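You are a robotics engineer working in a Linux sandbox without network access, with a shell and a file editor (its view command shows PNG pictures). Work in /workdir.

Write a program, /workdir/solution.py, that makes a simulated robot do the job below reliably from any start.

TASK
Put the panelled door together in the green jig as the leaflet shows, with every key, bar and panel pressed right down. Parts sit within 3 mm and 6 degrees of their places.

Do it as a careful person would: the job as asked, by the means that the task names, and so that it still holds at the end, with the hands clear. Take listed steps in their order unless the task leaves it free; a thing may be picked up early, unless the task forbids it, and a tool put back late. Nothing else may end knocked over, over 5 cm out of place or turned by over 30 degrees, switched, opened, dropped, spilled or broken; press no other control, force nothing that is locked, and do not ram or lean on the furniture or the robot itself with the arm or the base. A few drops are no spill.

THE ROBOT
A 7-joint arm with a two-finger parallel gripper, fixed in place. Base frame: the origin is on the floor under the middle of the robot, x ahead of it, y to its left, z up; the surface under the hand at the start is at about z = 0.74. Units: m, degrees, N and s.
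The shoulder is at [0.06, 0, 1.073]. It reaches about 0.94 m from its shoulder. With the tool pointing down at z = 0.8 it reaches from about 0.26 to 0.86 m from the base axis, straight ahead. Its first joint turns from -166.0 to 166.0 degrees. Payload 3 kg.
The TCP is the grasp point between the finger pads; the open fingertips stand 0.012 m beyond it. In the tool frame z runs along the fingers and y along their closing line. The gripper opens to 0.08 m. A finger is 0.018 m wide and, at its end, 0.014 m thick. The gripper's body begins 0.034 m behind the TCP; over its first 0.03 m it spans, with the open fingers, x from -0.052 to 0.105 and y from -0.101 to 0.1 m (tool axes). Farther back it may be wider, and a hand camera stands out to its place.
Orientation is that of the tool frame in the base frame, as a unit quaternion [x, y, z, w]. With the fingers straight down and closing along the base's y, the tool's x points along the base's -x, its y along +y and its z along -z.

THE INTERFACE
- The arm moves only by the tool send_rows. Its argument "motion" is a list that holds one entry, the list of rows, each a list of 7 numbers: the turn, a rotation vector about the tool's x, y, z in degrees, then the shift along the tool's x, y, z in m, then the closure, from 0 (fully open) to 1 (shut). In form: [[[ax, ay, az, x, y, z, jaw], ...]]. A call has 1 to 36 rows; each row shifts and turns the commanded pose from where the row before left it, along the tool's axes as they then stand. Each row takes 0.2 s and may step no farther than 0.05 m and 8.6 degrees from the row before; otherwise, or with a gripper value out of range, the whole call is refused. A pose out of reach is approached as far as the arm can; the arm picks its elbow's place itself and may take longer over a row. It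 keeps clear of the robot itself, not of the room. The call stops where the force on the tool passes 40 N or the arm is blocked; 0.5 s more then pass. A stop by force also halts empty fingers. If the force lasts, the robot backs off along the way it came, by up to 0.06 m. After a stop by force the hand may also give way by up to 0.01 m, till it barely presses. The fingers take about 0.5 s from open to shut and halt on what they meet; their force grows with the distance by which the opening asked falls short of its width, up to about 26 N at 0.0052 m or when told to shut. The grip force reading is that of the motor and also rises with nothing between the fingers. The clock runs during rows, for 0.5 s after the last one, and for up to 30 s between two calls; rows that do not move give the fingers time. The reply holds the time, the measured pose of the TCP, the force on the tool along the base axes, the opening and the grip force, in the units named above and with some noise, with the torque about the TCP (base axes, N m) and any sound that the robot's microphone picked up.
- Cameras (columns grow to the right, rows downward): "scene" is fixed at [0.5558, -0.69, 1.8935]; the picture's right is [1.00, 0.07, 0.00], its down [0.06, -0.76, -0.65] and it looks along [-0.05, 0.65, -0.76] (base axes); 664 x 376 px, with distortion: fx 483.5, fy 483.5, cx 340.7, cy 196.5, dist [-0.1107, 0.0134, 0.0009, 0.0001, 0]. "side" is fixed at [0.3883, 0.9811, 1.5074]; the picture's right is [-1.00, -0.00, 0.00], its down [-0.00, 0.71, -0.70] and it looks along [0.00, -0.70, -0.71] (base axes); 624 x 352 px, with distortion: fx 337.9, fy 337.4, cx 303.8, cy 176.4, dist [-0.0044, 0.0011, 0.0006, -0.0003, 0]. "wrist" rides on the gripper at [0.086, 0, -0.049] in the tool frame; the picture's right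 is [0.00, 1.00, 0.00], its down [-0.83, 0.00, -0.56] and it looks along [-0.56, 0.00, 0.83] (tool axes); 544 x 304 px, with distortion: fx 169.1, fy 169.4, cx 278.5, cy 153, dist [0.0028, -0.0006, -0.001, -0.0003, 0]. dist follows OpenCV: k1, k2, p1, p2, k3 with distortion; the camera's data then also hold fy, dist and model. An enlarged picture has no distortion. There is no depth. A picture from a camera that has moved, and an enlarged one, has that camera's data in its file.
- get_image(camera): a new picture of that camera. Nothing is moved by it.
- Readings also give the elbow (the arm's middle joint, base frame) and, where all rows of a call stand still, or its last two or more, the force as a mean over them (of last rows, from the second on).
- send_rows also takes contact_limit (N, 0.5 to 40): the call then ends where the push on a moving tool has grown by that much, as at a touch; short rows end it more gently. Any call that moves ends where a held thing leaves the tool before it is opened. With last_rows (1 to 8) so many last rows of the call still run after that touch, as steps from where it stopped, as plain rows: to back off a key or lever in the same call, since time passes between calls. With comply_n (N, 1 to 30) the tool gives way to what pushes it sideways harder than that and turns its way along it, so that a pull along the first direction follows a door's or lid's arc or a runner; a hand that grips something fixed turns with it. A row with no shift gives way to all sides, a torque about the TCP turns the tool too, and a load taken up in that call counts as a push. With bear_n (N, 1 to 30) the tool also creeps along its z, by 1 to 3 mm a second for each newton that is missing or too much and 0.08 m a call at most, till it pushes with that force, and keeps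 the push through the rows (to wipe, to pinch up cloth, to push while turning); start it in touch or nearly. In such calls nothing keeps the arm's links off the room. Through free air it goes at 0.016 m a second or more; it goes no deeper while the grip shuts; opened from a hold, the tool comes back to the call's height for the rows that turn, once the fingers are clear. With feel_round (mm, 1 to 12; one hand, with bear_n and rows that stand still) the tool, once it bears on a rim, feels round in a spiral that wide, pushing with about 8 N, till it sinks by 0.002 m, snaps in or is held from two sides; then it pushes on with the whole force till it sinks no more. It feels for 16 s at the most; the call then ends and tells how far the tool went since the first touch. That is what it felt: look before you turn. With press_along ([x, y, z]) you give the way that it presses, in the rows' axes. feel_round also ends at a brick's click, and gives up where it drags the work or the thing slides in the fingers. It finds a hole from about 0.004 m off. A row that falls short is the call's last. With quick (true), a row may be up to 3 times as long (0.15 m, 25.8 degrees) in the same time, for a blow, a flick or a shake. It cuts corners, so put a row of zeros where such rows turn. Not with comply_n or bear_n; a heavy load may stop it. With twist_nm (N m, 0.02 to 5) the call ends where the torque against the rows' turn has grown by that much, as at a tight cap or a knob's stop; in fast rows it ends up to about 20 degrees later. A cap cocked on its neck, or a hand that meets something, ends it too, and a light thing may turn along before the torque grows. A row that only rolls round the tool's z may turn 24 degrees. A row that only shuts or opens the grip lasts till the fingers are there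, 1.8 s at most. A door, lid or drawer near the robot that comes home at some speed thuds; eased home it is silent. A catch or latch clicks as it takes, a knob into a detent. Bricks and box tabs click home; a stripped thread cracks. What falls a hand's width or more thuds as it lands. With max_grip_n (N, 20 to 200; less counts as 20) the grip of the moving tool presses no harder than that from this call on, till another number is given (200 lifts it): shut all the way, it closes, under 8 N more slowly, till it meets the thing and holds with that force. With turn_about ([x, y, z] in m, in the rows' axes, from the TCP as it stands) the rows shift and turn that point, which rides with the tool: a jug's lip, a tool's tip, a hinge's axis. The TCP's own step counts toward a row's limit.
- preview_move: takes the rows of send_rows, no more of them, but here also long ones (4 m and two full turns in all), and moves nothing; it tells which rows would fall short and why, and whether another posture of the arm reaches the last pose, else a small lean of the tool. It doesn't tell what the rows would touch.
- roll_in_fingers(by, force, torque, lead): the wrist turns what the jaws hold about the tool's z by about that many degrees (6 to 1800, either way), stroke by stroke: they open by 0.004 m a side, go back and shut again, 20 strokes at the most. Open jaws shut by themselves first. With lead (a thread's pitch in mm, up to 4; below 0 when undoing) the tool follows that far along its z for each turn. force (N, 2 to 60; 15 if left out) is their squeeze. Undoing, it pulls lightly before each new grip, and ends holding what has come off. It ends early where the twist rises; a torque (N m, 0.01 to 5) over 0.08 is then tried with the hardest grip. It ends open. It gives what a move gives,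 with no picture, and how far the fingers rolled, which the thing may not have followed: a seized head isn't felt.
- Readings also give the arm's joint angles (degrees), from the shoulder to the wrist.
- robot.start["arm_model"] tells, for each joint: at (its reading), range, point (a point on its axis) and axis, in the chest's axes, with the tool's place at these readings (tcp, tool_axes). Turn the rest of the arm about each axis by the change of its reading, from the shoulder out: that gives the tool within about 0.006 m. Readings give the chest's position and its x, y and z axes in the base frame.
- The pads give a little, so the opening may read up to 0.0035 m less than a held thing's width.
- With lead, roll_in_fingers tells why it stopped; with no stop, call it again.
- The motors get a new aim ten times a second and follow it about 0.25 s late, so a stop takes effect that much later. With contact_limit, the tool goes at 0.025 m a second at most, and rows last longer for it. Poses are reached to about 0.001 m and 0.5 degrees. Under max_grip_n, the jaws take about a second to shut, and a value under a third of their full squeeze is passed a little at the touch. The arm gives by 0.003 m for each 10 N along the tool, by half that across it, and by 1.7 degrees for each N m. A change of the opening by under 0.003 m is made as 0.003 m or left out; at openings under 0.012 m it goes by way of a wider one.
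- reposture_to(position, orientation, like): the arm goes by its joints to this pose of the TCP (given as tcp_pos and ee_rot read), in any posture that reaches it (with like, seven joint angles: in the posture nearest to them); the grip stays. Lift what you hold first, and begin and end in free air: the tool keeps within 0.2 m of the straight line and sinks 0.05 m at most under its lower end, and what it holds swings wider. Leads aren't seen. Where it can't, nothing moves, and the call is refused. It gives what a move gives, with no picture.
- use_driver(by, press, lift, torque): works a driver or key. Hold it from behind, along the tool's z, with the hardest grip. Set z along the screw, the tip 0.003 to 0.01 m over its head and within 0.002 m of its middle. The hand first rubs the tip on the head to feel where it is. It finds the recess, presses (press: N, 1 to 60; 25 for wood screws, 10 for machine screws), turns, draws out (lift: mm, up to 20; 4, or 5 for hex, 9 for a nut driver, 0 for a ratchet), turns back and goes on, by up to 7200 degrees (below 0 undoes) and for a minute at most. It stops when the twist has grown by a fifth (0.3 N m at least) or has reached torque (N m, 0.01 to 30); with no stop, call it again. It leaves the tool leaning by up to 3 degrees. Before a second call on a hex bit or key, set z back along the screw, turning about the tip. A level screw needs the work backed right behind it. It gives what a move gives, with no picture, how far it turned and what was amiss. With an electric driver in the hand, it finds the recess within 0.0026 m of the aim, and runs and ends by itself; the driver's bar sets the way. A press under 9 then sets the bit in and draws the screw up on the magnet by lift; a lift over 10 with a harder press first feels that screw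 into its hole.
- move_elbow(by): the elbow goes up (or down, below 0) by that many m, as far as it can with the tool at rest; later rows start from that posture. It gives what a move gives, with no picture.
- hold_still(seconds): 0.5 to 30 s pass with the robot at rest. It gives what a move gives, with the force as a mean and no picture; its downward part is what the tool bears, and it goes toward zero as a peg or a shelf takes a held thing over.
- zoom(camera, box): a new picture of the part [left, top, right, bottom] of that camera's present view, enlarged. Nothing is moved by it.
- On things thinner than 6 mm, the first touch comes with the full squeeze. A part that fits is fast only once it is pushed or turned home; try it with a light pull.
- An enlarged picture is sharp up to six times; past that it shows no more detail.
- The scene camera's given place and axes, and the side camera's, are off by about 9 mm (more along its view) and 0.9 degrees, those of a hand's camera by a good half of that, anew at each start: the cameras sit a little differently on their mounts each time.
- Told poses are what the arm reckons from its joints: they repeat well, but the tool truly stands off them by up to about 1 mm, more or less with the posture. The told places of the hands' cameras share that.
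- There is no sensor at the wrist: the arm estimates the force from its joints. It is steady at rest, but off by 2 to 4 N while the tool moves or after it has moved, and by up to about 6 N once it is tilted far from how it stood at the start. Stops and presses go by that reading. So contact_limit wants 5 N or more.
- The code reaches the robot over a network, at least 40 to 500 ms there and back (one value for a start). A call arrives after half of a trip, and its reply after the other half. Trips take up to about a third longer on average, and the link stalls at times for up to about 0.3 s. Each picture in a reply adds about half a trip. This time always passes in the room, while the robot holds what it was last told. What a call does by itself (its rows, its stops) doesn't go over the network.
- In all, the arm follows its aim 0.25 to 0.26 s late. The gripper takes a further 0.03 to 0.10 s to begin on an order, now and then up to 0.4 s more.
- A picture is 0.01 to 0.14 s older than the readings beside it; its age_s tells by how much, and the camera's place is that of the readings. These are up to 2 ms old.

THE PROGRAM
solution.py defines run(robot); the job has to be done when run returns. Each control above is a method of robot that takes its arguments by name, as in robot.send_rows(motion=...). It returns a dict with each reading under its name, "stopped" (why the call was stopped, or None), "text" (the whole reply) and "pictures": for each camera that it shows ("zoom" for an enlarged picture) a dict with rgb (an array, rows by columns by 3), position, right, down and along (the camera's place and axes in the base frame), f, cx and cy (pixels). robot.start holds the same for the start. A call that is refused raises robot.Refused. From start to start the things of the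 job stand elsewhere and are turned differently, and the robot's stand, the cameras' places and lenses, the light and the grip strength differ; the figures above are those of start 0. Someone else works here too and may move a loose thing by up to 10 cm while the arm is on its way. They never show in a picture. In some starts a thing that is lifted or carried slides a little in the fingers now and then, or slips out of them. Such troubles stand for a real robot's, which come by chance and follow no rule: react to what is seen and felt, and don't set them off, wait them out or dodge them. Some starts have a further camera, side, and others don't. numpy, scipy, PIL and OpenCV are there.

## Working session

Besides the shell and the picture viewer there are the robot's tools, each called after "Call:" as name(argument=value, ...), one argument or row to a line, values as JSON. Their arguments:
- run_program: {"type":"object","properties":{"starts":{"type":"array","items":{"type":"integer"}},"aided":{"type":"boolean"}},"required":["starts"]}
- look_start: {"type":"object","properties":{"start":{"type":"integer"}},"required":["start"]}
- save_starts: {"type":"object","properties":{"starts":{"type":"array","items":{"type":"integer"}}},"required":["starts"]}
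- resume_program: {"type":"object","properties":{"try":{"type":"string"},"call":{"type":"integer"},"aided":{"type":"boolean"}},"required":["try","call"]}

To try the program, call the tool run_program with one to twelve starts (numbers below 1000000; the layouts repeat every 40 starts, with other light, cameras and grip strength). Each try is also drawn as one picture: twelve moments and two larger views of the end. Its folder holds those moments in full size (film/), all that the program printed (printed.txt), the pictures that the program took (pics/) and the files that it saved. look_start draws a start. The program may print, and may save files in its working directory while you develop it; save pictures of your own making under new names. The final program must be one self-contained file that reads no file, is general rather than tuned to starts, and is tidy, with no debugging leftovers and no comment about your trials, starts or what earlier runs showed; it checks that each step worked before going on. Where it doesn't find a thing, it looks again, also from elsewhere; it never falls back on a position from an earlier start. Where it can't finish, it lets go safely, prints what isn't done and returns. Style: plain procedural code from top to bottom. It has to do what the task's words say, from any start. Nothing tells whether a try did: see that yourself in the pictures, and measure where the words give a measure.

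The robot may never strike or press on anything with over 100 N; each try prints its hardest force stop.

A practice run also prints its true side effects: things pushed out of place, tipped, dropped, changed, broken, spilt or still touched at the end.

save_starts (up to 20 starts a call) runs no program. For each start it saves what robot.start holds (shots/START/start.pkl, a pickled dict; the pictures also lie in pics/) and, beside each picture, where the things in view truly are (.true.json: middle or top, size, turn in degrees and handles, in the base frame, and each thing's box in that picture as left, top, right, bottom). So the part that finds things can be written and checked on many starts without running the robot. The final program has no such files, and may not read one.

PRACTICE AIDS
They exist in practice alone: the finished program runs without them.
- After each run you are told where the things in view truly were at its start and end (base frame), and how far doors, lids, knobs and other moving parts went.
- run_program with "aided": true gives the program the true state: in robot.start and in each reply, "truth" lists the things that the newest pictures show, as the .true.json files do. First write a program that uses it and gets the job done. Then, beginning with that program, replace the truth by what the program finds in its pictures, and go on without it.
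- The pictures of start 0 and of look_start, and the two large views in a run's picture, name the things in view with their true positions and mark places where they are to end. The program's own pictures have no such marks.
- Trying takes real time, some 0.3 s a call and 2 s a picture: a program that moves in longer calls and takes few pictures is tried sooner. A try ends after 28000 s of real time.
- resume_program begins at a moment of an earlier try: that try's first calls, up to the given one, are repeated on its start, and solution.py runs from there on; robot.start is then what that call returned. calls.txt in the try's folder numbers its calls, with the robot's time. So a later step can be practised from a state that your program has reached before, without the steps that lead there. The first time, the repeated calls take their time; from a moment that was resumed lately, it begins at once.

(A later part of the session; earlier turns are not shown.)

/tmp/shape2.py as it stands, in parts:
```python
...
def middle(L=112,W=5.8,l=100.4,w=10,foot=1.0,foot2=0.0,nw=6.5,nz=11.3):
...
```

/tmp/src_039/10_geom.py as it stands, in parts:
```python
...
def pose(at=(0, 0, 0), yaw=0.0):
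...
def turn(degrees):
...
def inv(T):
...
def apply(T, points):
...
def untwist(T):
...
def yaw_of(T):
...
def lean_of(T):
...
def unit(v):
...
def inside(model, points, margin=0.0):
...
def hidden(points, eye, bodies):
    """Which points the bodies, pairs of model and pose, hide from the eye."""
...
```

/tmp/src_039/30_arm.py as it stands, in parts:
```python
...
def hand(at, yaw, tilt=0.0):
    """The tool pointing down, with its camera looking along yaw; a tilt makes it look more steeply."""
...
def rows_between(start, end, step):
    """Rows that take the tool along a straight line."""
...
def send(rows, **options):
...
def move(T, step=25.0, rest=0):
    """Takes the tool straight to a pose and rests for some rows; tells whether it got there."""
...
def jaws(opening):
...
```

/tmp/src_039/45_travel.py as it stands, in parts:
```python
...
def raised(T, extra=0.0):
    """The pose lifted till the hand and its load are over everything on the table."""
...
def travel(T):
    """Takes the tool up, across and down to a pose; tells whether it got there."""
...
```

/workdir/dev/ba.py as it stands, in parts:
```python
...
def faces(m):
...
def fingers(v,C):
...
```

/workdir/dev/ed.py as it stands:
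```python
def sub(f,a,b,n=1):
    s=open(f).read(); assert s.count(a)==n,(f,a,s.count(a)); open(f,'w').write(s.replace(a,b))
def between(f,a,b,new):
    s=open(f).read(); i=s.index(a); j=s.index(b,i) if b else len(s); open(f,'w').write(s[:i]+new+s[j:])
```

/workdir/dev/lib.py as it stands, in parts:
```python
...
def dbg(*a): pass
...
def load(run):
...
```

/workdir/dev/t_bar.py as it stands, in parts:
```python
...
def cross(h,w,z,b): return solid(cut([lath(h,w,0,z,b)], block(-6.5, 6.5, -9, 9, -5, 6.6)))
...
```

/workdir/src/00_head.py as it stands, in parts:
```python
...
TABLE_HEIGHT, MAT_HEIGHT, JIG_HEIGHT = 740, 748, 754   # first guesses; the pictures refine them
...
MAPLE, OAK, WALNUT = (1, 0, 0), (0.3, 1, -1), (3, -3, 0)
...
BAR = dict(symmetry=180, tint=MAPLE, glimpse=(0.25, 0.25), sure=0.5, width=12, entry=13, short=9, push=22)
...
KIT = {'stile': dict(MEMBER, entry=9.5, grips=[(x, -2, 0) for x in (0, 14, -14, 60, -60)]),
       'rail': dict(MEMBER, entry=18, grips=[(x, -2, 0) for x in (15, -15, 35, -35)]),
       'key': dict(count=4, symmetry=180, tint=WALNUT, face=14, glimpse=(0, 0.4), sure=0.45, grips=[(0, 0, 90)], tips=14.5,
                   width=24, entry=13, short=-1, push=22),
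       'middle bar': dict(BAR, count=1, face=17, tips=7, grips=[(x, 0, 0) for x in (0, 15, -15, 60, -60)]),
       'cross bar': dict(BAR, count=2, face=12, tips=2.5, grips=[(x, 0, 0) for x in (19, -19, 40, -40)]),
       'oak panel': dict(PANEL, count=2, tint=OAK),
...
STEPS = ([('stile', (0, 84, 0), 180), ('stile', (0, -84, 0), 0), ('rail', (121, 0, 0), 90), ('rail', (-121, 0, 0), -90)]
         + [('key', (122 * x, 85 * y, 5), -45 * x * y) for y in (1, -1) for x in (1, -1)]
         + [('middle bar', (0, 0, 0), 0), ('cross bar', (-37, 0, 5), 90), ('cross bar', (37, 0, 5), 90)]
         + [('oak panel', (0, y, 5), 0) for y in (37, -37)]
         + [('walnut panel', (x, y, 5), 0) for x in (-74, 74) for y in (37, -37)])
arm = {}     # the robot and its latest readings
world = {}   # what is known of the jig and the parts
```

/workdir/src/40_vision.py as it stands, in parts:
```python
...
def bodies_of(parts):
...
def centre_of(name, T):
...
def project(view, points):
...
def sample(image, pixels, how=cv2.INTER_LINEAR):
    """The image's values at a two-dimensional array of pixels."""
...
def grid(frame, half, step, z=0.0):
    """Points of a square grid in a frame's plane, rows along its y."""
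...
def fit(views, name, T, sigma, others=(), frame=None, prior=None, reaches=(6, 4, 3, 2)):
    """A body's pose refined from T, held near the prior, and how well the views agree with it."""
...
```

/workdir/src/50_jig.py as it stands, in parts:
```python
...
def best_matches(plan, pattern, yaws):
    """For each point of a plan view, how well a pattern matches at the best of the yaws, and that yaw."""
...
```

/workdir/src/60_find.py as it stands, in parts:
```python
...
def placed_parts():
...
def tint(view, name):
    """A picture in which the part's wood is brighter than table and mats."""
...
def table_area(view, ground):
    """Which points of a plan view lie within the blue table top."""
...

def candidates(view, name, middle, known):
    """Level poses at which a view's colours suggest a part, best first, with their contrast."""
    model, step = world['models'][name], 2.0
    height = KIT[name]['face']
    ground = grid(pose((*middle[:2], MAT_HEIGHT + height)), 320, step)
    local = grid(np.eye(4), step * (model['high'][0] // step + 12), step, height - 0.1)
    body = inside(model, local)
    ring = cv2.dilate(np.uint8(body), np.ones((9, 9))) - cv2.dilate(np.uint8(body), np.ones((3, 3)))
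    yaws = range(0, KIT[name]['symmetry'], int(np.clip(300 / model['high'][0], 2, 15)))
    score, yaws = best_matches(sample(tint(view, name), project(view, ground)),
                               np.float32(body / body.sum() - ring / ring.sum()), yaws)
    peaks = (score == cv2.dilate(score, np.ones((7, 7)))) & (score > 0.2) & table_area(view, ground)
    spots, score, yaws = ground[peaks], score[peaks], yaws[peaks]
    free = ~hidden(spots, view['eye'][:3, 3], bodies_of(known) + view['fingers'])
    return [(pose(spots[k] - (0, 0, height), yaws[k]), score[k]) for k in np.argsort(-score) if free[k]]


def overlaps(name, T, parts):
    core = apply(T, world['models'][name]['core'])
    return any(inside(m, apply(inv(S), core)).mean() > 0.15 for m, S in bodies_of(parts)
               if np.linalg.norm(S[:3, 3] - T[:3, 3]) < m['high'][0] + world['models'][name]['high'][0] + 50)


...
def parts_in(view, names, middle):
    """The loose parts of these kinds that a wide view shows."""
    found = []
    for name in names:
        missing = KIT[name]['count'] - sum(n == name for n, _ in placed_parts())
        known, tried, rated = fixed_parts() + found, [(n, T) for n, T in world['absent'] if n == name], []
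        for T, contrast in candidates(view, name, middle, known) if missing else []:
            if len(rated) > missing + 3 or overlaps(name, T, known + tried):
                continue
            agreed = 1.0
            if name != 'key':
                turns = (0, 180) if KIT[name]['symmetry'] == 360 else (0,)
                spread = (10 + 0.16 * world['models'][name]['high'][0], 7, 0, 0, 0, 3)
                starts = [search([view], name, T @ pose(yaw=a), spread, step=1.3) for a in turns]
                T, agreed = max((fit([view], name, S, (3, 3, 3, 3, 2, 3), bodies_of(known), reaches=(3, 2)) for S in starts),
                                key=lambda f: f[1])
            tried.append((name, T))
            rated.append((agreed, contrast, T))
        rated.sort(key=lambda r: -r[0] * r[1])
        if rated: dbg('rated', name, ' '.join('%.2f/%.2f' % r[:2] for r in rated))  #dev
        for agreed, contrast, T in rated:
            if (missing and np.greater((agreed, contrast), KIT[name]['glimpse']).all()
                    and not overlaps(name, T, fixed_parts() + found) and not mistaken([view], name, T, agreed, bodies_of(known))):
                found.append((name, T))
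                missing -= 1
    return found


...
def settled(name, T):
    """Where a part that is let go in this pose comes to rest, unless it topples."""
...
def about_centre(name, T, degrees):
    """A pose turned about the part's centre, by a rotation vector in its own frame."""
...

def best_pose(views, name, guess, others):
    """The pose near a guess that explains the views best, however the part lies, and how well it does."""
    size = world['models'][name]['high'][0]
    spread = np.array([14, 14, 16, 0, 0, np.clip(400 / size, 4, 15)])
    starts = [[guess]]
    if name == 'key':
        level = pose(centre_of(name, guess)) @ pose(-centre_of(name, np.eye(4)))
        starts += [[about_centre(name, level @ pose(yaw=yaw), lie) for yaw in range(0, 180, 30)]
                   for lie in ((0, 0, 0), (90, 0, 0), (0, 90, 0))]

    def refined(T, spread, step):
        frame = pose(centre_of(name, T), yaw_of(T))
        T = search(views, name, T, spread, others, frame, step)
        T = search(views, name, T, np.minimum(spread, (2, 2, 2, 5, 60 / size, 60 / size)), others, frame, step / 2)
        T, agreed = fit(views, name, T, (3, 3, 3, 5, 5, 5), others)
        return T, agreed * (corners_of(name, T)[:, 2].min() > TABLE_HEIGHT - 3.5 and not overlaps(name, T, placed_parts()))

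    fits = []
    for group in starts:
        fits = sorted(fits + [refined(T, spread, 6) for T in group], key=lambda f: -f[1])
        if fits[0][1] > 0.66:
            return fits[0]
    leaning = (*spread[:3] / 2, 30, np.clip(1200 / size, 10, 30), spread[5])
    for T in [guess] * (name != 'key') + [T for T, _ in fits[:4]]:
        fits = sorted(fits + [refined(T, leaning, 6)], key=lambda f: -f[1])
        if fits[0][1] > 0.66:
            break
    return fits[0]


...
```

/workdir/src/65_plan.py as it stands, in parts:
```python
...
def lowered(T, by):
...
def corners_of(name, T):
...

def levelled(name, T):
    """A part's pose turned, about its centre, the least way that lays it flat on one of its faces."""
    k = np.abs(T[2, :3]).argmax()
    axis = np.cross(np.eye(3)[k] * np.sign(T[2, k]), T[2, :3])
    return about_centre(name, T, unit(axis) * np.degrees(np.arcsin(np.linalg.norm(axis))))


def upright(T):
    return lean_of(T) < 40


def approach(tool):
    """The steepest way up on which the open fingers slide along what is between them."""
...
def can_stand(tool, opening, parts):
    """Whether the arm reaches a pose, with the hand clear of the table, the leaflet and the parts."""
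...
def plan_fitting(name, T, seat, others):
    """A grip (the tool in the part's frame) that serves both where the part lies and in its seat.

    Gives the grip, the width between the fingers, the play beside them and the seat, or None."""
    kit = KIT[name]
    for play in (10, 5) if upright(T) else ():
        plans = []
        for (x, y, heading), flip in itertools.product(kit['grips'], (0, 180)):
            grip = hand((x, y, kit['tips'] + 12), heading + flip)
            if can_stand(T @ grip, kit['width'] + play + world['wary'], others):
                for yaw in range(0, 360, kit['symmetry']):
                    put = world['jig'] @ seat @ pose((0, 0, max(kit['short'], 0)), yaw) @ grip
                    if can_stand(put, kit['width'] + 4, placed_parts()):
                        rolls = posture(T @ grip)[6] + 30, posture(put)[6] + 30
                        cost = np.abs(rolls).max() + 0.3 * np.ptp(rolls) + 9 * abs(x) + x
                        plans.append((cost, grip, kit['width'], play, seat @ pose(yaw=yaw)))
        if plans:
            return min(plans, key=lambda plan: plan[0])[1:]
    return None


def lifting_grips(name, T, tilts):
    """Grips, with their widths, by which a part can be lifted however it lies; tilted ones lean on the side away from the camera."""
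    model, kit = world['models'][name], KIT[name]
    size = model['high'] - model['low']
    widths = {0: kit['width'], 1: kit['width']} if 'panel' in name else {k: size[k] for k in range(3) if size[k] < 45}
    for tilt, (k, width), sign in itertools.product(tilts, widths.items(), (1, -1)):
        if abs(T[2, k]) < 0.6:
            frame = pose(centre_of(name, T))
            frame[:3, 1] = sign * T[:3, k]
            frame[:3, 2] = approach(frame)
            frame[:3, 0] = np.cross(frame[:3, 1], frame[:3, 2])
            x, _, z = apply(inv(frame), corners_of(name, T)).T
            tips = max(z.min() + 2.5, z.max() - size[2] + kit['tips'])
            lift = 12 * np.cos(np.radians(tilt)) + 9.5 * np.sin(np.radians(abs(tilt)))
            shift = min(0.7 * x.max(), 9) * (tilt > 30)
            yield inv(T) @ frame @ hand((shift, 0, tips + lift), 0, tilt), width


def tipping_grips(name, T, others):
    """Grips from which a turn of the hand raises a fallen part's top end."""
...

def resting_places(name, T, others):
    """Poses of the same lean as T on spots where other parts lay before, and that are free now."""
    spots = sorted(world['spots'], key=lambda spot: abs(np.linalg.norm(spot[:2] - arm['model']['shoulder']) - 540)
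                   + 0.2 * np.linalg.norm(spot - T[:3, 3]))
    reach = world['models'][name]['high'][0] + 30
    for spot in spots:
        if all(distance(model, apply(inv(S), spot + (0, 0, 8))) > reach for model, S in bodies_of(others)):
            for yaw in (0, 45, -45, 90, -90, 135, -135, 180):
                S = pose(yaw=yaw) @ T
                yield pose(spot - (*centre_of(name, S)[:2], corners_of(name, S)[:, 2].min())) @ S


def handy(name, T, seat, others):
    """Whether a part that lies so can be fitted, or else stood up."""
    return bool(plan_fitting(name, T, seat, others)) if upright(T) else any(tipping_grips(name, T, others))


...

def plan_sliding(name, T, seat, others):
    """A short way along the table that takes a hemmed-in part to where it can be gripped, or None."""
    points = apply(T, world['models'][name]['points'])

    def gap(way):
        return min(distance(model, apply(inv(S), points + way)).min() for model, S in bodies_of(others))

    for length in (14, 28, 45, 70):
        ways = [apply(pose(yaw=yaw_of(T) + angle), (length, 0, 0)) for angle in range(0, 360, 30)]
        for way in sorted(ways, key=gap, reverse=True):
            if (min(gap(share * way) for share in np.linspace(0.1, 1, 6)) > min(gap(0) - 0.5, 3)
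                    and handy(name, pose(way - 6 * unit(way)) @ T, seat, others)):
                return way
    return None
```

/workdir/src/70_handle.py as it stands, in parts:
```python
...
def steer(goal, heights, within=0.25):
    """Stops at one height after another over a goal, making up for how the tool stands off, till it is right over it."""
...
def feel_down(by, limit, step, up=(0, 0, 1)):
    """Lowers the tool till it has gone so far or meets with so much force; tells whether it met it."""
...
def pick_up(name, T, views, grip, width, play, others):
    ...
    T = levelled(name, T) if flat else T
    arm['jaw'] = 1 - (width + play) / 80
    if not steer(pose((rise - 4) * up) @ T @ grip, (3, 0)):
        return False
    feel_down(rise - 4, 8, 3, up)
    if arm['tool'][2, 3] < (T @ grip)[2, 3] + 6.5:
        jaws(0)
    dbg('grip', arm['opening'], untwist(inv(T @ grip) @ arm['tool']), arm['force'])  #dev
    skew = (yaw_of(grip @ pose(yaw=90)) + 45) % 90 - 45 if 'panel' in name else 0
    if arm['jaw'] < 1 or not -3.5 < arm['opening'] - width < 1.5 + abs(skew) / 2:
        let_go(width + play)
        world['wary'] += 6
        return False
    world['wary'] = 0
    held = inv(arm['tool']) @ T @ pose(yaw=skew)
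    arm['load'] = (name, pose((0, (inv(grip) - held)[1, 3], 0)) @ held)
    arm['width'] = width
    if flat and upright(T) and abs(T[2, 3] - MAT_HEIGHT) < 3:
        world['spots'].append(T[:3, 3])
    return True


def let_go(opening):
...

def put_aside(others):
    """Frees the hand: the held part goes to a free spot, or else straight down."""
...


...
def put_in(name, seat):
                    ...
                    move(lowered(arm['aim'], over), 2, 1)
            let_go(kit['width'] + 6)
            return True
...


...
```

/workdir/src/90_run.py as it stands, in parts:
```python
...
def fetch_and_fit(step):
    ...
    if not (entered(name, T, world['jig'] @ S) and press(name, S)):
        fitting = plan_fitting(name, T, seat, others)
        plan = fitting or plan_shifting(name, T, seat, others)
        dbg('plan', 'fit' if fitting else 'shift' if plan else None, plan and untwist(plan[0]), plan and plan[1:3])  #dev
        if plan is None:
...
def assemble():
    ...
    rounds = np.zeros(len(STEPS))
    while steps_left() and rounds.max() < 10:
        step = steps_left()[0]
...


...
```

View /tmp/a.png

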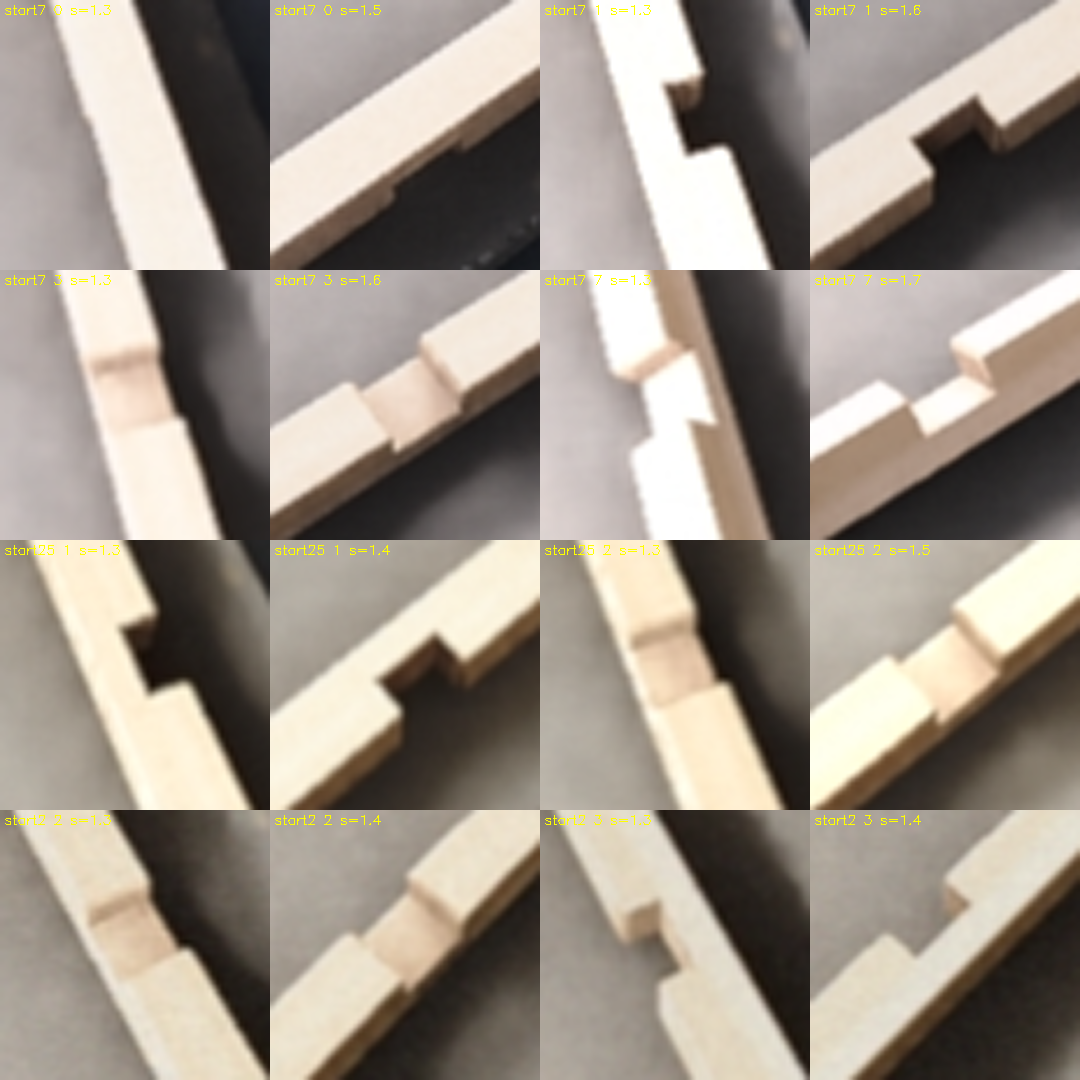

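```bash
cd /workdir && export OMP_NUM_THREADS=1 && rm -rf /tmp/src_045 && cp -r src /tmp/src_045 && python - <<'E'
exec(open('dev/ed.py').read())
f='src/60_find.py'
sub(f,'''def best_pose(views''','''def notch_found(views, T):
    """A cross bar's pose, rolled by quarter turns till its notch lies where the views show a gap in its faces."""
    normals = np.repeat([(0, 0, 1), (0, 1, 0), (0, 0, -1), (0, -1, 0)], 4, 0)
    ring = normals * (0, 5.8, 6.5) + np.cross(normals, (1, 0, 0)) * np.tile((-4, -2, 2, 4), 4)[:, None]
    frame, x, gaps = T @ pose((0, 0, 6.5)), np.arange(-16, 17), np.zeros(len(ring))
    for view in views:
        lines = np.log(sample(cv2.blur(view['image'], (2, 2)), project(view, apply(frame, ring[:, None] + np.outer(x, (1, 0, 0))))) + 8)
        plain = np.linspace(lines[:, :5].mean(1), lines[:, -5:].mean(1), len(x), axis=1)
        gap = np.sort(np.linalg.norm(lines - plain, axis=2))[:, -3]
        facing = normals @ unit(apply(inv(frame), view['eye'][:3, 3]))
        gaps += np.maximum(facing - 0.25, 0) * np.clip(gap / 0.13 - 1, -1, 1)
        DEV.append((gap[:4], facing[0]))  #dev
    rolls = (0, 90, 180, 270)
    scores = [gaps @ np.sign(-apply(turn((-roll, 0, 0)), ring)[:, 2]) for roll in rolls]
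    DEV.append(scores)  #dev
    return about_centre('cross bar', T, (rolls[np.argmax(scores)], 0, 0))


def best_pose(views''')
E
cat > dev/t_notch.py <<'E'
exec(open('/workdir/dev/lib.py').read())
import re
DEV=[]
def true_of(D,n,T):
    k=[i for i,(c,a,o) in enumerate(D['log']) if c=='zoom' and isinstance(o,dict)][n]
    t=D['log'][k][2]['truth']; t=t['things'] if isinstance(t,dict) else t
    L=[x for x in t if 'cross' in x['name']]
    if not L: return None
    x=min(L,key=lambda x:np.linalg.norm(np.array(x['centre'])*1000-centre_of('cross bar',T)))
    return x if np.linalg.norm(np.array(x['centre'])*1000-centre_of('cross bar',T))<8 else None
for d in sorted(glob.glob('runs/0'+sys.argv[1]+'_start*')):
    run=d.split('/')[1]; D=load(run); txt=open(d+'/dbg.txt').read()
    ns=[int(m.group(1))-1 for m in re.finditer(r'\|v(\d+) state',txt)]+[int(m.group(1)) for m in re.finditer(r'\|v(\d+) examine cross bar',txt)]
    out=[]
    for n in ns:
        T=[p for m,p in D['draws'] if m==n][-1][0][1]; x=true_of(D,n,T)
        if x is None: continue
        views=[D['views'][n-1],D['views'][n]]; DEV.clear()
        S=notch_found(views,T); sc=np.sort(DEV[-1])
        bad=abs(lean_of(S)-x['tilt'])>30
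        out.append('%d>%d(%.1f|%.2f,%.2f)%s'%(x['tilt'],lean_of(S),sc[-1]-sc[-2],DEV[0][0].min() if x['tilt']>100 else DEV[0][0].max(),DEV[1][0].min() if x['tilt']>100 else DEV[1][0].max(),' BAD v%d'%n*bool(bad)))
    print(run,' '.join(out))
E
python dev/t_notch.py 48; python dev/t_notch.py 45;  python dev/t_notch.py 39; python dev/t_notch.py 29
```

```text
048_start2 0>0(4.4|0.02,0.02) 90>90(4.0|0.04,0.02) 180>180(5.2|0.40,0.26) 90>89(4.5|0.06,0.17) 90>89(4.7|0.10,0.09) 180>179(5.2|0.11,0.32) 90>90(4.1|0.04,0.02) 180>180(4.9|0.13,0.40) 180>179(4.7|0.35,0.20) 180>180(4.5|0.10,0.35) 180>179(5.1|0.40,0.26) 180>180(4.5|0.31,0.21) 180>180(5.0|0.36,0.34) 90>89(4.5|0.07,0.20) 0>0(4.2|0.02,0.02) 90>89(4.7|0.11,0.11) 0>3(3.2|0.04,0.03)
048_start25 0>0(4.5|0.01,0.02) 90>90(4.2|0.05,0.01) 180>180(5.2|0.21,0.34) 180>180(4.8|0.12,0.38) 180>180(4.7|0.26,0.26) 90>90(4.5|0.06,0.02) 90>90(4.3|0.05,0.12) 180>179(5.2|0.16,0.40) 90>89(5.0|0.08,0.14) 90>89(5.2|0.11,0.13) 90>90(5.1|0.17,0.13) 90>89(5.0|0.13,0.10) 90>90(5.2|0.16,0.11) 90>89(5.1|0.14,0.11) 140>180(4.1|0.39,0.03) BAD v100 90>90(5.0|0.12,0.13) 0>3(3.7|0.03,0.08)
048_start7 0>0(4.6|0.01,0.01) 90>90(4.7|0.03,0.02) 90>90(4.9|0.04,0.01) 180>180(4.5|0.38,0.21) 180>180(4.2|0.24,0.21) 180>180(4.3|0.28,0.19) 180>180(4.4|0.25,0.20) 135>180(5.0|0.29,0.02) BAD v72 90>89(5.0|0.13,0.14) 90>90(5.0|0.11,0.14) 90>89(5.3|0.10,0.11) 90>89(5.1|0.14,0.13) 90>89(5.2|0.12,0.15) 180>180(4.6|0.32,0.24) 90>90(4.8|0.05,0.03) 180>180(4.2|0.33,0.19) 0>3(4.0|0.02,0.03)
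045_start80 0>3(3.9|0.04,0.07) 12>15(4.2|0.05,0.05) 12>15(4.2|0.06,0.05) 0>0(4.2|0.03,0.02) 0>0(4.2|0.02,0.02) 56>58(4.4|2.65,2.69) 56>58(4.9|2.93,2.90) 1>14(2.4|1.74,0.18) 1>2(3.8|0.06,1.12) 0>2(3.3|0.05,0.08) 55>96(3.9|2.92,3.15) BAD v174 55>61(4.5|2.87,2.64)
045_start83 0>4(4.6|0.03,0.05) 0>4(4.6|0.03,0.03)
045_start84 0>3(4.7|0.03,0.04) 0>3(4.6|0.03,0.02)
045_start86 0>3(4.1|0.03,0.05) 0>2(4.1|0.05,0.06) 0>3(4.4|0.03,0.04)
045_start88 0>4(4.7|0.02,0.07) 0>4(4.5|0.03,0.06)
045_start89 0>3(4.8|0.02,0.03) 0>4(4.7|0.03,0.03)
045_start91 0>3(3.1|0.06,0.09) 0>3(3.5|0.05,0.06)
045_start92 0>3(3.7|0.04,0.07) 0>3(4.0|0.05,0.05) 90>83(0.1|3.83,3.70) 90>88(0.6|3.87,3.70) 90>92(4.3|2.47,3.45) 90>95(4.3|3.42,2.19) 90>90(4.1|1.18,0.87) 90>90(4.4|0.77,1.12) 90>92(4.4|1.89,3.37) 90>95(4.3|3.12,2.01) 90>90(4.5|0.99,0.79) 90>90(4.4|0.78,1.04) 90>92(4.2|2.04,3.31) 90>96(4.3|3.19,1.60) 90>93(4.3|1.75,3.73) 90>97(4.1|3.40,1.48) 90>93(4.3|1.63,3.69) 90>96(4.5|3.28,1.84) 90>92(4.5|1.78,3.54) 90>97(4.1|3.20,1.51)
045_start94 0>3(4.6|0.03,0.04) 0>3(4.4|0.03,0.04) 0>3(4.5|0.03,0.03) 0>3(4.5|0.02,0.03) 56>26(1.4|0.05,0.16)
045_start96 
045_start97 0>3(4.5|0.02,0.08) 90>91(4.0|0.27,2.35) 134>136(3.9|0.35,0.82) 134>135(4.3|0.54,0.48) 0>3(4.6|0.03,0.04) 0>0(4.7|0.02,0.01) 0>0(4.5|0.02,0.01) 0>0(4.6|0.01,0.01) 0>0(4.6|0.01,0.01) 0>0(4.8|0.01,0.01) 0>0(4.7|0.01,0.01)
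045_start99 0>3(3.1|0.05,0.08) 0>3(3.8|0.04,0.06)
039_start41 0>3(4.5|0.04,0.04) 0>3(4.1|0.05,0.04)
039_start42 
039_start45 0>4(4.7|0.03,0.03) 0>3(4.4|0.04,0.03)
039_start47 0>2(4.2|0.04,0.05) 0>2(4.2|0.05,0.05)
039_start50 0>2(3.8|0.04,0.06) 0>2(3.3|0.04,0.07)
039_start53 0>4(4.8|0.03,0.05) 0>4(5.0|0.02,0.04)
039_start58 0>4(4.4|0.05,0.04) 0>4(4.5|0.03,0.04)
039_start65 0>3(4.1|0.04,0.04) 0>3(3.6|0.04,0.09)
039_start68 
039_start73 0>3(4.7|0.03,0.03) 0>3(4.5|0.03,0.05)
029_start1 0>3(3.9|0.06,0.05) 1>4(3.4|0.09,0.07) 1>4(3.7|0.05,0.05) 0>3(3.8|0.05,0.05)
029_start10 0>4(4.1|0.05,0.07) 0>4(4.1|0.04,0.05)
029_start2 
029_start21 0>3(4.3|0.03,0.03) 0>3(4.2|0.04,0.05) 90>69(2.3|4.00,4.03) 90>72(1.6|3.93,4.08)
029_start23 0>3(4.2|0.03,0.08) 0>3(3.8|0.04,0.07)
029_start25 0>4(3.9|0.03,0.10) 0>3(4.2|0.03,0.07) 4>5(4.2|0.05,0.04) 4>5(4.6|0.03,0.03)
029_start33 0>3(4.0|0.03,0.09) 0>3(3.9|0.04,0.06)
029_start39 0>3(3.9|0.04,0.06) 0>2(3.9|0.05,0.05)
029_start5 0>3(3.7|0.04,0.06) 0>3(3.3|0.04,0.08)
029_start7 0>3(4.5|0.03,0.04) 0>3(4.7|0.03,0.04)
```

```bash
cd /workdir && export OMP_NUM_THREADS=1 && python - <<'E'
exec(open('dev/ed.py').read())
f='src/60_find.py'
between(f,'def notch_found','def best_pose','''def notch_found(views, T):
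    """A cross bar's pose, rolled by quarter turns till its notch lies where the views show a gap in its faces."""
    normals = np.repeat([(0, 0, 1), (0, 1, 0), (0, 0, -1), (0, -1, 0)], 4, 0)
    ring = normals * (0, 5.8, 6.5) + np.cross(normals, (1, 0, 0)) * np.tile((-4, -2, 2, 4), 4)[:, None]
    frame, gaps = T @ pose((0, 0, 6.5)), np.zeros(len(ring))
    lines = apply(frame, ring[:, None] + np.outer(range(-16, 17), (1, 0, 0)))
    for view in views:
        colours = np.log(sample(cv2.blur(view['image'], (2, 2)), project(view, lines)) + 8)
        plain = np.linspace(colours[:, :5].mean(1), colours[:, -5:].mean(1), colours.shape[1], axis=1)
        uneven = np.sort(np.linalg.norm(colours - plain, axis=2))[:, -3]
        facing = normals @ unit(apply(inv(frame), view['eye'][:3, 3]))
        gaps += np.maximum(facing - 0.25, 0) * np.clip(uneven / 0.13 - 1, -1, 1)
    roll = min((0, 90, 180, 270), key=lambda roll: gaps @ np.sign(apply(turn((-roll, 0, 0)), ring)[:, 2]))
    return about_centre('cross bar', T, (roll, 0, 0))


''')
sub(f,'''    starts = [[guess]]
    if name == 'key':
        level = pose(centre_of(name, guess)) @ pose(-centre_of(name, np.eye(4)))
        starts += [[about_centre(name, level @ pose(yaw=yaw), lie) for yaw in range(0, 180, 30)]
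                   for lie in ((0, 0, 0), (90, 0, 0), (0, 90, 0))]
''','''    level = pose(centre_of(name, guess), yaw_of(guess)) @ pose(-centre_of(name, np.eye(4)))
    starts = [[guess], [about_centre(name, level, (roll, 0, 0)) for roll in KIT[name].get('rolls', ())]]
    if name == 'key':
        starts += [[about_centre(name, level @ pose(yaw=yaw), lie) for yaw in range(0, 180, 30)]
                   for lie in ((0, 0, 0), (90, 0, 0), (0, 90, 0))]
''')
sub(f,'''        T, agreed = fit(views, name, T, (3, 3, 3, 5, 5, 5), others)
''','''        T, agreed = fit(views, name, T, (3, 3, 3, 5, 5, 5), others)
        for _ in range(2 * (name == 'cross bar')):
            T, agreed = fit(views, name, notch_found(views, T), (3, 3, 3, 5, 5, 5), others)
''')
between(f,'def candidates','def overlaps','''def plan_view(view, name, ground):
    """A plan in which a part's wood is bright, unless it belongs to the jig or to a part in it."""
    plan, eye = sample(tint(view, name), project(view, ground)), view['eye'][:3, 3]
    layers = [(-1, placed_parts()[:1]), (1, placed_parts()[:1])]
    layers += [(1, [(n, T) for n, T in placed_parts()[1:] if KIT[n]['tint'] == wood]) for wood in (MAPLE, OAK, WALNUT)]
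    shows = np.zeros(plan.shape, int)
    for number, (height, parts) in enumerate(layers, 1):
        behind = eye + (ground - eye) * (world['jig'][2, 3] + height - eye[2]) / (ground[0, 0, 2] - eye[2])
        shows.flat[hidden(behind.reshape(-1, 3), eye, bodies_of(parts))] = number
    for number in np.unique(shows):
        plan[shows == number] -= np.median(plan[shows == number])
    return plan


def candidates(view, name, middle, loose):
    """Level poses at which a view's colours suggest a part, on the table or on the door, best first, with their contrast."""
    model, step, eye = world['models'][name], 2.0, view['eye'][:3, 3]
    height = KIT[name]['face']
    ground = grid(pose((*middle[:2], MAT_HEIGHT + height)), 320, step)
    local = grid(np.eye(4), step * (model['high'][0] // step + 12), step, height - 0.1)
    body = inside(model, local)
    ring = cv2.dilate(np.uint8(body), np.ones((9, 9))) - cv2.dilate(np.uint8(body), np.ones((3, 3)))
    yaws = range(0, KIT[name]['symmetry'], int(np.clip(300 / model['high'][0], 2, 15)))
    score, yaws = best_matches(plan_view(view, name, ground), np.float32(body / body.sum() - ring / ring.sum()), yaws)
    peaks = (score == cv2.dilate(score, np.ones((7, 7)))) & (score > 0.2) & table_area(view, ground)
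    spots, score, yaws = ground[peaks], score[peaks], yaws[peaks]
    free = ~hidden(spots, eye, bodies_of(loose + [('leaflet', world['leaflet'])]) + view['fingers'])
    for k in sorted(np.flatnonzero(free), key=lambda k: -score[k]):
        T = pose(spots[k] - (0, 0, height), yaws[k])
        rise = settled(name, lowered(T, -30))[2, 3] - MAT_HEIGHT
        yield pose((eye - spots[k]) * rise / (eye - spots[k])[2]) @ T, score[k]


''')
sub(f,'''        for T, contrast in candidates(view, name, middle, known) if missing else []:
            if len(rated) > missing + 3 or overlaps(name, T, known + tried):
                continue
''','''        for T, contrast in candidates(view, name, middle, found) if missing else []:
            if len(rated) > missing + 3:
                break
            if overlaps(name, T, known + tried):
                continue
''')
f='src/00_head.py'
sub(f,"""'middle bar': dict(BAR, count=1, face=17, tips=7, grips""","""'middle bar': dict(BAR, count=1, face=17, tips=7, rolls=(0, 107, -107, 180), grips""")
sub(f,"""'cross bar': dict(BAR, count=2, face=12, tips=2.5, grips""","""'cross bar': dict(BAR, count=2, face=12, tips=2.5, rolls=(0, 30, 60, 90), grips""")
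f='src/65_plan.py'
between(f,'def levelled','def upright','''def levelled(name, T, axis=2):
    """A part's pose turned, about its centre, the least way that lays it flat on a face, or a face square to another axis."""
    k = np.abs(T[axis, :3]).argmax()
    hinge = np.cross(np.eye(3)[k] * np.sign(T[axis, k]), T[axis, :3])
    return about_centre(name, T, unit(hinge) * np.degrees(np.arcsin(np.linalg.norm(hinge))))


''')
sub(f,"kit['width'] + 4, placed_parts()","kit['width'] + 10, placed_parts()")
between(f,'def lifting_grips','def resting_places','''def lifting_grips(name, T, tilts):
    """Grips, with their widths, by which a part can be lifted however it lies; tilted ones lean on the side away from the camera."""
    model, kit = world['models'][name], KIT[name]
    for tilt, along, k, sign in itertools.product(tilts, dict.fromkeys(x for x, _, _ in kit['grips']), range(3), (1, -1)):
        if abs(T[2, k]) < 0.6:
            frame = pose(centre_of(name, T) + along * T[:3, 0])
            frame[:3, 1] = sign * T[:3, k]
            frame[:3, 2] = approach(frame)
            frame[:3, 0] = np.cross(frame[:3, 1], frame[:3, 2])
            x, y, z = apply(inv(frame) @ T, model['points']).T
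            tips = max(z.min() + 2.5, z.max() - model['high'][2] + kit['tips'])
            lift = 12 * np.cos(np.radians(tilt)) + 9.5 * np.sin(np.radians(abs(tilt)))
            shift = min(0.7 * x.max(), 9) * (tilt > 30)
            left, right = y[z > tips].min(), y[z > tips].max()
            if right - left < 65:
                yield inv(T) @ frame @ hand((shift, (left + right) / 2, tips + lift), 0, tilt), right - left


''')
between(f,'def handy','def plan_sliding','''def plan_tipping(name, T, others):
    """A move that stands a fallen key up by a turn of the hand; gives what plan_shifting does."""
    for grip, width in lifting_grips(name, T, (46, 45, 44)) if name == 'key' and not upright(T) else ():
        if (T[2, 2] < -0.7 or grip[2, 2] < -0.4) and can_stand(T @ grip, width + 8 + world['wary'], others):
            for angle in (84, 78, 72):
                for S in resting_places(name, levelled(name, T) @ grip @ turn((0, -angle, 0)) @ inv(grip), others):
                    if can_stand(S @ grip, width + 14, others):
                        return grip, width, 8, S
    return None


def plan_rolling(name, T, others):
    """The poses of the hand, 40 mm open, as a fingertip on the upper edge of an overturned bar rolls it over; or None."""
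    if 'bar' not in name or upright(T) or corners_of(name, T)[:, 2].min() > MAT_HEIGHT + 3 or abs(T[2, 0]) > 0.04:
        return None
    for turned, heading in itertools.product((0, 180), repeat=2):
        frame = pose(centre_of(name, T), yaw_of(T) + turned)
        corners = apply(inv(frame), corners_of(name, T)) * (0, 1, 1)
        pivot, edge = (corners[np.argmax(corners @ (0, 1, weight))] for weight in (-8, 8))
        arc = [pivot + apply(turn((-angle, 0, 0)), edge - pivot - (0, 3.6, 2.2)) for angle in range(0, 71, 10)]
        path = [frame @ hand(tip + (0, -20, 12), heading) for tip in [edge - (0, 3.6, 0), *arc, arc[-1] + (0, 8, 0)]]
        if T[:3, 2] @ frame[:3, 1] < 0.3 and all(can_stand(tool, 40, others) for tool in path[::3]):
            return path
    return None


def handy(name, T, seat, others):
    """Whether a part that lies so can be fitted, or else set upright."""
    return bool(plan_fitting(name, T, seat, others) or plan_tipping(name, T, others) or plan_rolling(name, T, others))


def plan_shifting(name, T, seat, others):
    """A move that lays a part where it is handier.

    Gives the grip, the width between the fingers, the play beside them and the part's next pose, or None."""
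    flat = levelled(name, T)
    places = (S for S in itertools.islice(resting_places(name, flat, others), 64) if handy(name, S, seat, others))
    places = list(itertools.islice(places, 16))
    # A part that can't be gripped square is gripped askew, and turns between the fingers.
    skews = [(T @ pose(yaw=skew), 22) for skew in (10, -10, 20, -20, 30, -30) if 'panel' in name]
    for turned, play in [(T, 8), (T, 4), (flat, 16), (flat, 10)] + skews:
        for grip, width in lifting_grips(name, turned, (0, 15, -15, 25, 35, 41, 46)):
            for S in places if can_stand(turned @ grip, width + play + world['wary'], others) else ():
                if can_stand(S @ grip, width + 14, others):
                    return inv(T) @ turned @ grip, width, play, S
    return None


''')
f='src/70_handle.py'
between(f,"    skew = (yaw_of(grip","    arm['width'] = width\n","""    if arm['jaw'] < 1 or not -3.5 < arm['opening'] - width < max(1.5, play - 8):
        let_go(width + play)
        world['wary'] += 6
        return False
    world['wary'] = 0
    held = inv(arm['tool']) @ T
    arm['load'] = (name, levelled(name, pose((0, (inv(grip) - held)[1, 3], 0)) @ held, axis=1))
""")
sub(f,"let_go(kit['width'] + 6)","let_go(kit['width'] + 12)")
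sub(f,'def put_aside','''def roll(path):
    """Feels for a bar's upper edge at the start of a path and follows the path from there."""
    jaws(40)
    if travel(raised(path[0])) and steer(path[0], (8, 5, 3)):
        feel_down(6, 5, 0.7)
        if abs(arm['tool'][2, 3] - path[0][2, 3]) < 2.5:
            send([row for start, end in zip(path, path[1:]) for row in rows_between(start, end, 2)])
            arm['aim'] = arm['tool']
        dbg('rolled', arm['tool'][:3, 3] - path[-1][:3, 3], arm['stopped'])  #dev
    move(raised(arm['aim']), 10)


def put_aside''')
f='src/90_run.py'
between(f,"        fitting = plan_fitting","        dbg('plan'","""        path = plan_rolling(name, T, others)
        if path:
            roll(path)
            world['loose'].insert(0, (name, T))
            return False
        fitting = plan_fitting(name, T, seat, others)
        plan = fitting or plan_tipping(name, T, others) or plan_shifting(name, T, seat, others)
""")
sub(f,"rounds.max() < 10","rounds.max() < 14")
E
cat > /tmp/t1.py <<'E'
exec(open('/workdir/dev/lib.py').read())
def dbg(*a): print('  ',*a)
def at(run,snap):
    D=load(run); w,a=D['snaps'][snap]; world.update(w); arm.update(a); return D
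def drawn(D,n): return [p for m,p in D['draws'] if m==n][-1]
for run,snap,n,step in (('045_start92',456,99,10),('045_start97',393,84,9),('045_start97',439,90,9),('045_start94',470,90,10),('045_start96',227,52,5)):
    D=at(run,snap); name,G=drawn(D,n)[0]; t=time.time()
    others=placed_parts()+[p for p in world['loose'][1:] if not overlaps(name,G,[p])]
    T,ag=best_pose([D['views'][n-1],D['views'][n]],name,G,bodies_of(others))
    if name=='key': T=about_centre(name,T,(180,0,0))
    seat=pose(*STEPS[step][1:])
    print(run,T[:3,3],lean_of(T),ag,time.time()-t); t=time.time()
    for nm,p in (('roll',lambda:plan_rolling(name,T,others)),('tip',lambda:plan_tipping(name,T,others)),('shift',lambda:plan_shifting(name,T,seat,others))):
        p=p(); print('   ',nm,p and (np.array([q[:3,3] for q in p[::3]]).ravel() if nm=='roll' else (untwist(p[0]),p[1:3],p[3][:3,3],yaw_of(p[3]),lean_of(p[3]))),round(time.time()-t,1)); t=time.time()
for run,snap,n in (('045_start91',473,102),('045_start97',483,103)):
    D=at(run,snap); t=time.time(); v=D['views'][n]; mid=np.r_[world['loose'][0][1][:2,3],748]
    print([(k,T[:3,3],yaw_of(T)) for k,T in parts_in(v,list(KIT)[3:],mid) if 'bar' in k],time.time()-t)
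E
python /tmp/t1.py
```

```text
045_start92 [586.96 128.55 746.11] 92.13329120659702 0.7494309690830385 0.4499363899230957
    roll None 0.0
    tip None 0.0
    shift (array([  19.  ,    8.66,    6.55,   -0.02, -127.27,  127.27]), (np.float64(13.100000000000627), 8), array([281.35, 476.01, 754.68]), np.float64(41.91034094582627), np.float64(90.00000000005731)) 0.2
045_start97 [ 499.09 -438.45  753.43] 92.75890925180502 0.7424813885567142 0.3691577911376953
    roll [ 498.03 -463.01  771.38  498.19 -459.42  770.02  498.42 -454.04  768.87  498.89 -443.1   766.66] 0.0
    tip None 0.0
    shift (array([ 18.98,  -8.55,   6.55, -90.  ,   0.12,  -0.12]), (np.float64(13.100000000000023), 8), array([546.7 , 108.24, 753.72]), np.float64(177.51955599252102), np.float64(90.00000000005724)) 0.2
045_start97 [ 515.04 -147.49  779.11] 134.68060063754868 0.7504367512792639 0.6141319274902344
    roll None 0.0
    tip None 0.0
    shift (array([  19.02,   -6.15,    0.45,    0.14,  -69.31, -166.02]), (np.float64(13.100000000000026), 16), array([546.44, 108.25, 753.72]), np.float64(179.86607123627383), np.float64(90.00000000006337)) 0.2
045_start94 [ 466.08 -184.18  769.95] 54.12260411335695 0.7971471074546888 2.4716413021087646
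    roll None 0.0
    tip None 0.0
    shift (array([  19.01,   -7.03,   11.64,    0.07, -160.25,  -81.87]), (np.float64(13.100000000000001), 16), array([451.44, 314.48, 754.27]), np.float64(-0.20007381859316767), np.float64(89.9999999999388)) 0.2
045_start96 [275.05 589.91 753.73] 90.67303715519813 0.5860713140785301 3.2754123210906982
    roll None 0.0
    tip (array([  0.  , -11.96,  21.16, -99.74,  99.74,  43.03]), (np.float64(24.000000000000007), 8), array([269.51, 582.88, 748.79]), np.float64(145.38574587208018), np.float64(18.0000000000357)) 0.0
    shift (array([  0.  ,  -8.63,  12.4 , -68.79, -68.79, -69.6 ]), (np.float64(24.000000000000007), 8), array([274.42, 589.99, 754.02]), np.float64(145.38574587208018), np.float64(90.00000000003568)) 0.3
   rated cross bar 0.63/0.65 0.70/0.55 0.56/0.54 0.35/0.53 0.38/0.45 0.31/0.42
   rated oak panel 0.15/0.23
   rated walnut panel 0.46/0.26 0.44/0.25 0.28/0.21
[('cross bar', array([664.12, 310.62, 747.49]), np.float64(134.5932353289247)), ('cross bar', array([564.85, 215.77, 770.19]), np.float64(42.34758359893216))] 2.5299129486083984
   rated cross bar 0.95/0.55 0.59/0.61 0.50/0.51 0.51/0.40 0.47/0.40 0.37/0.44
   rated walnut panel 0.37/0.24 0.30/0.25
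[('cross bar', array([552.73,  53.02, 748.1 ]), np.float64(169.08780933870293)), ('cross bar', array([546.87,  16.64, 747.97]), np.float64(-0.021897305161907174))] 2.311927556991577
```

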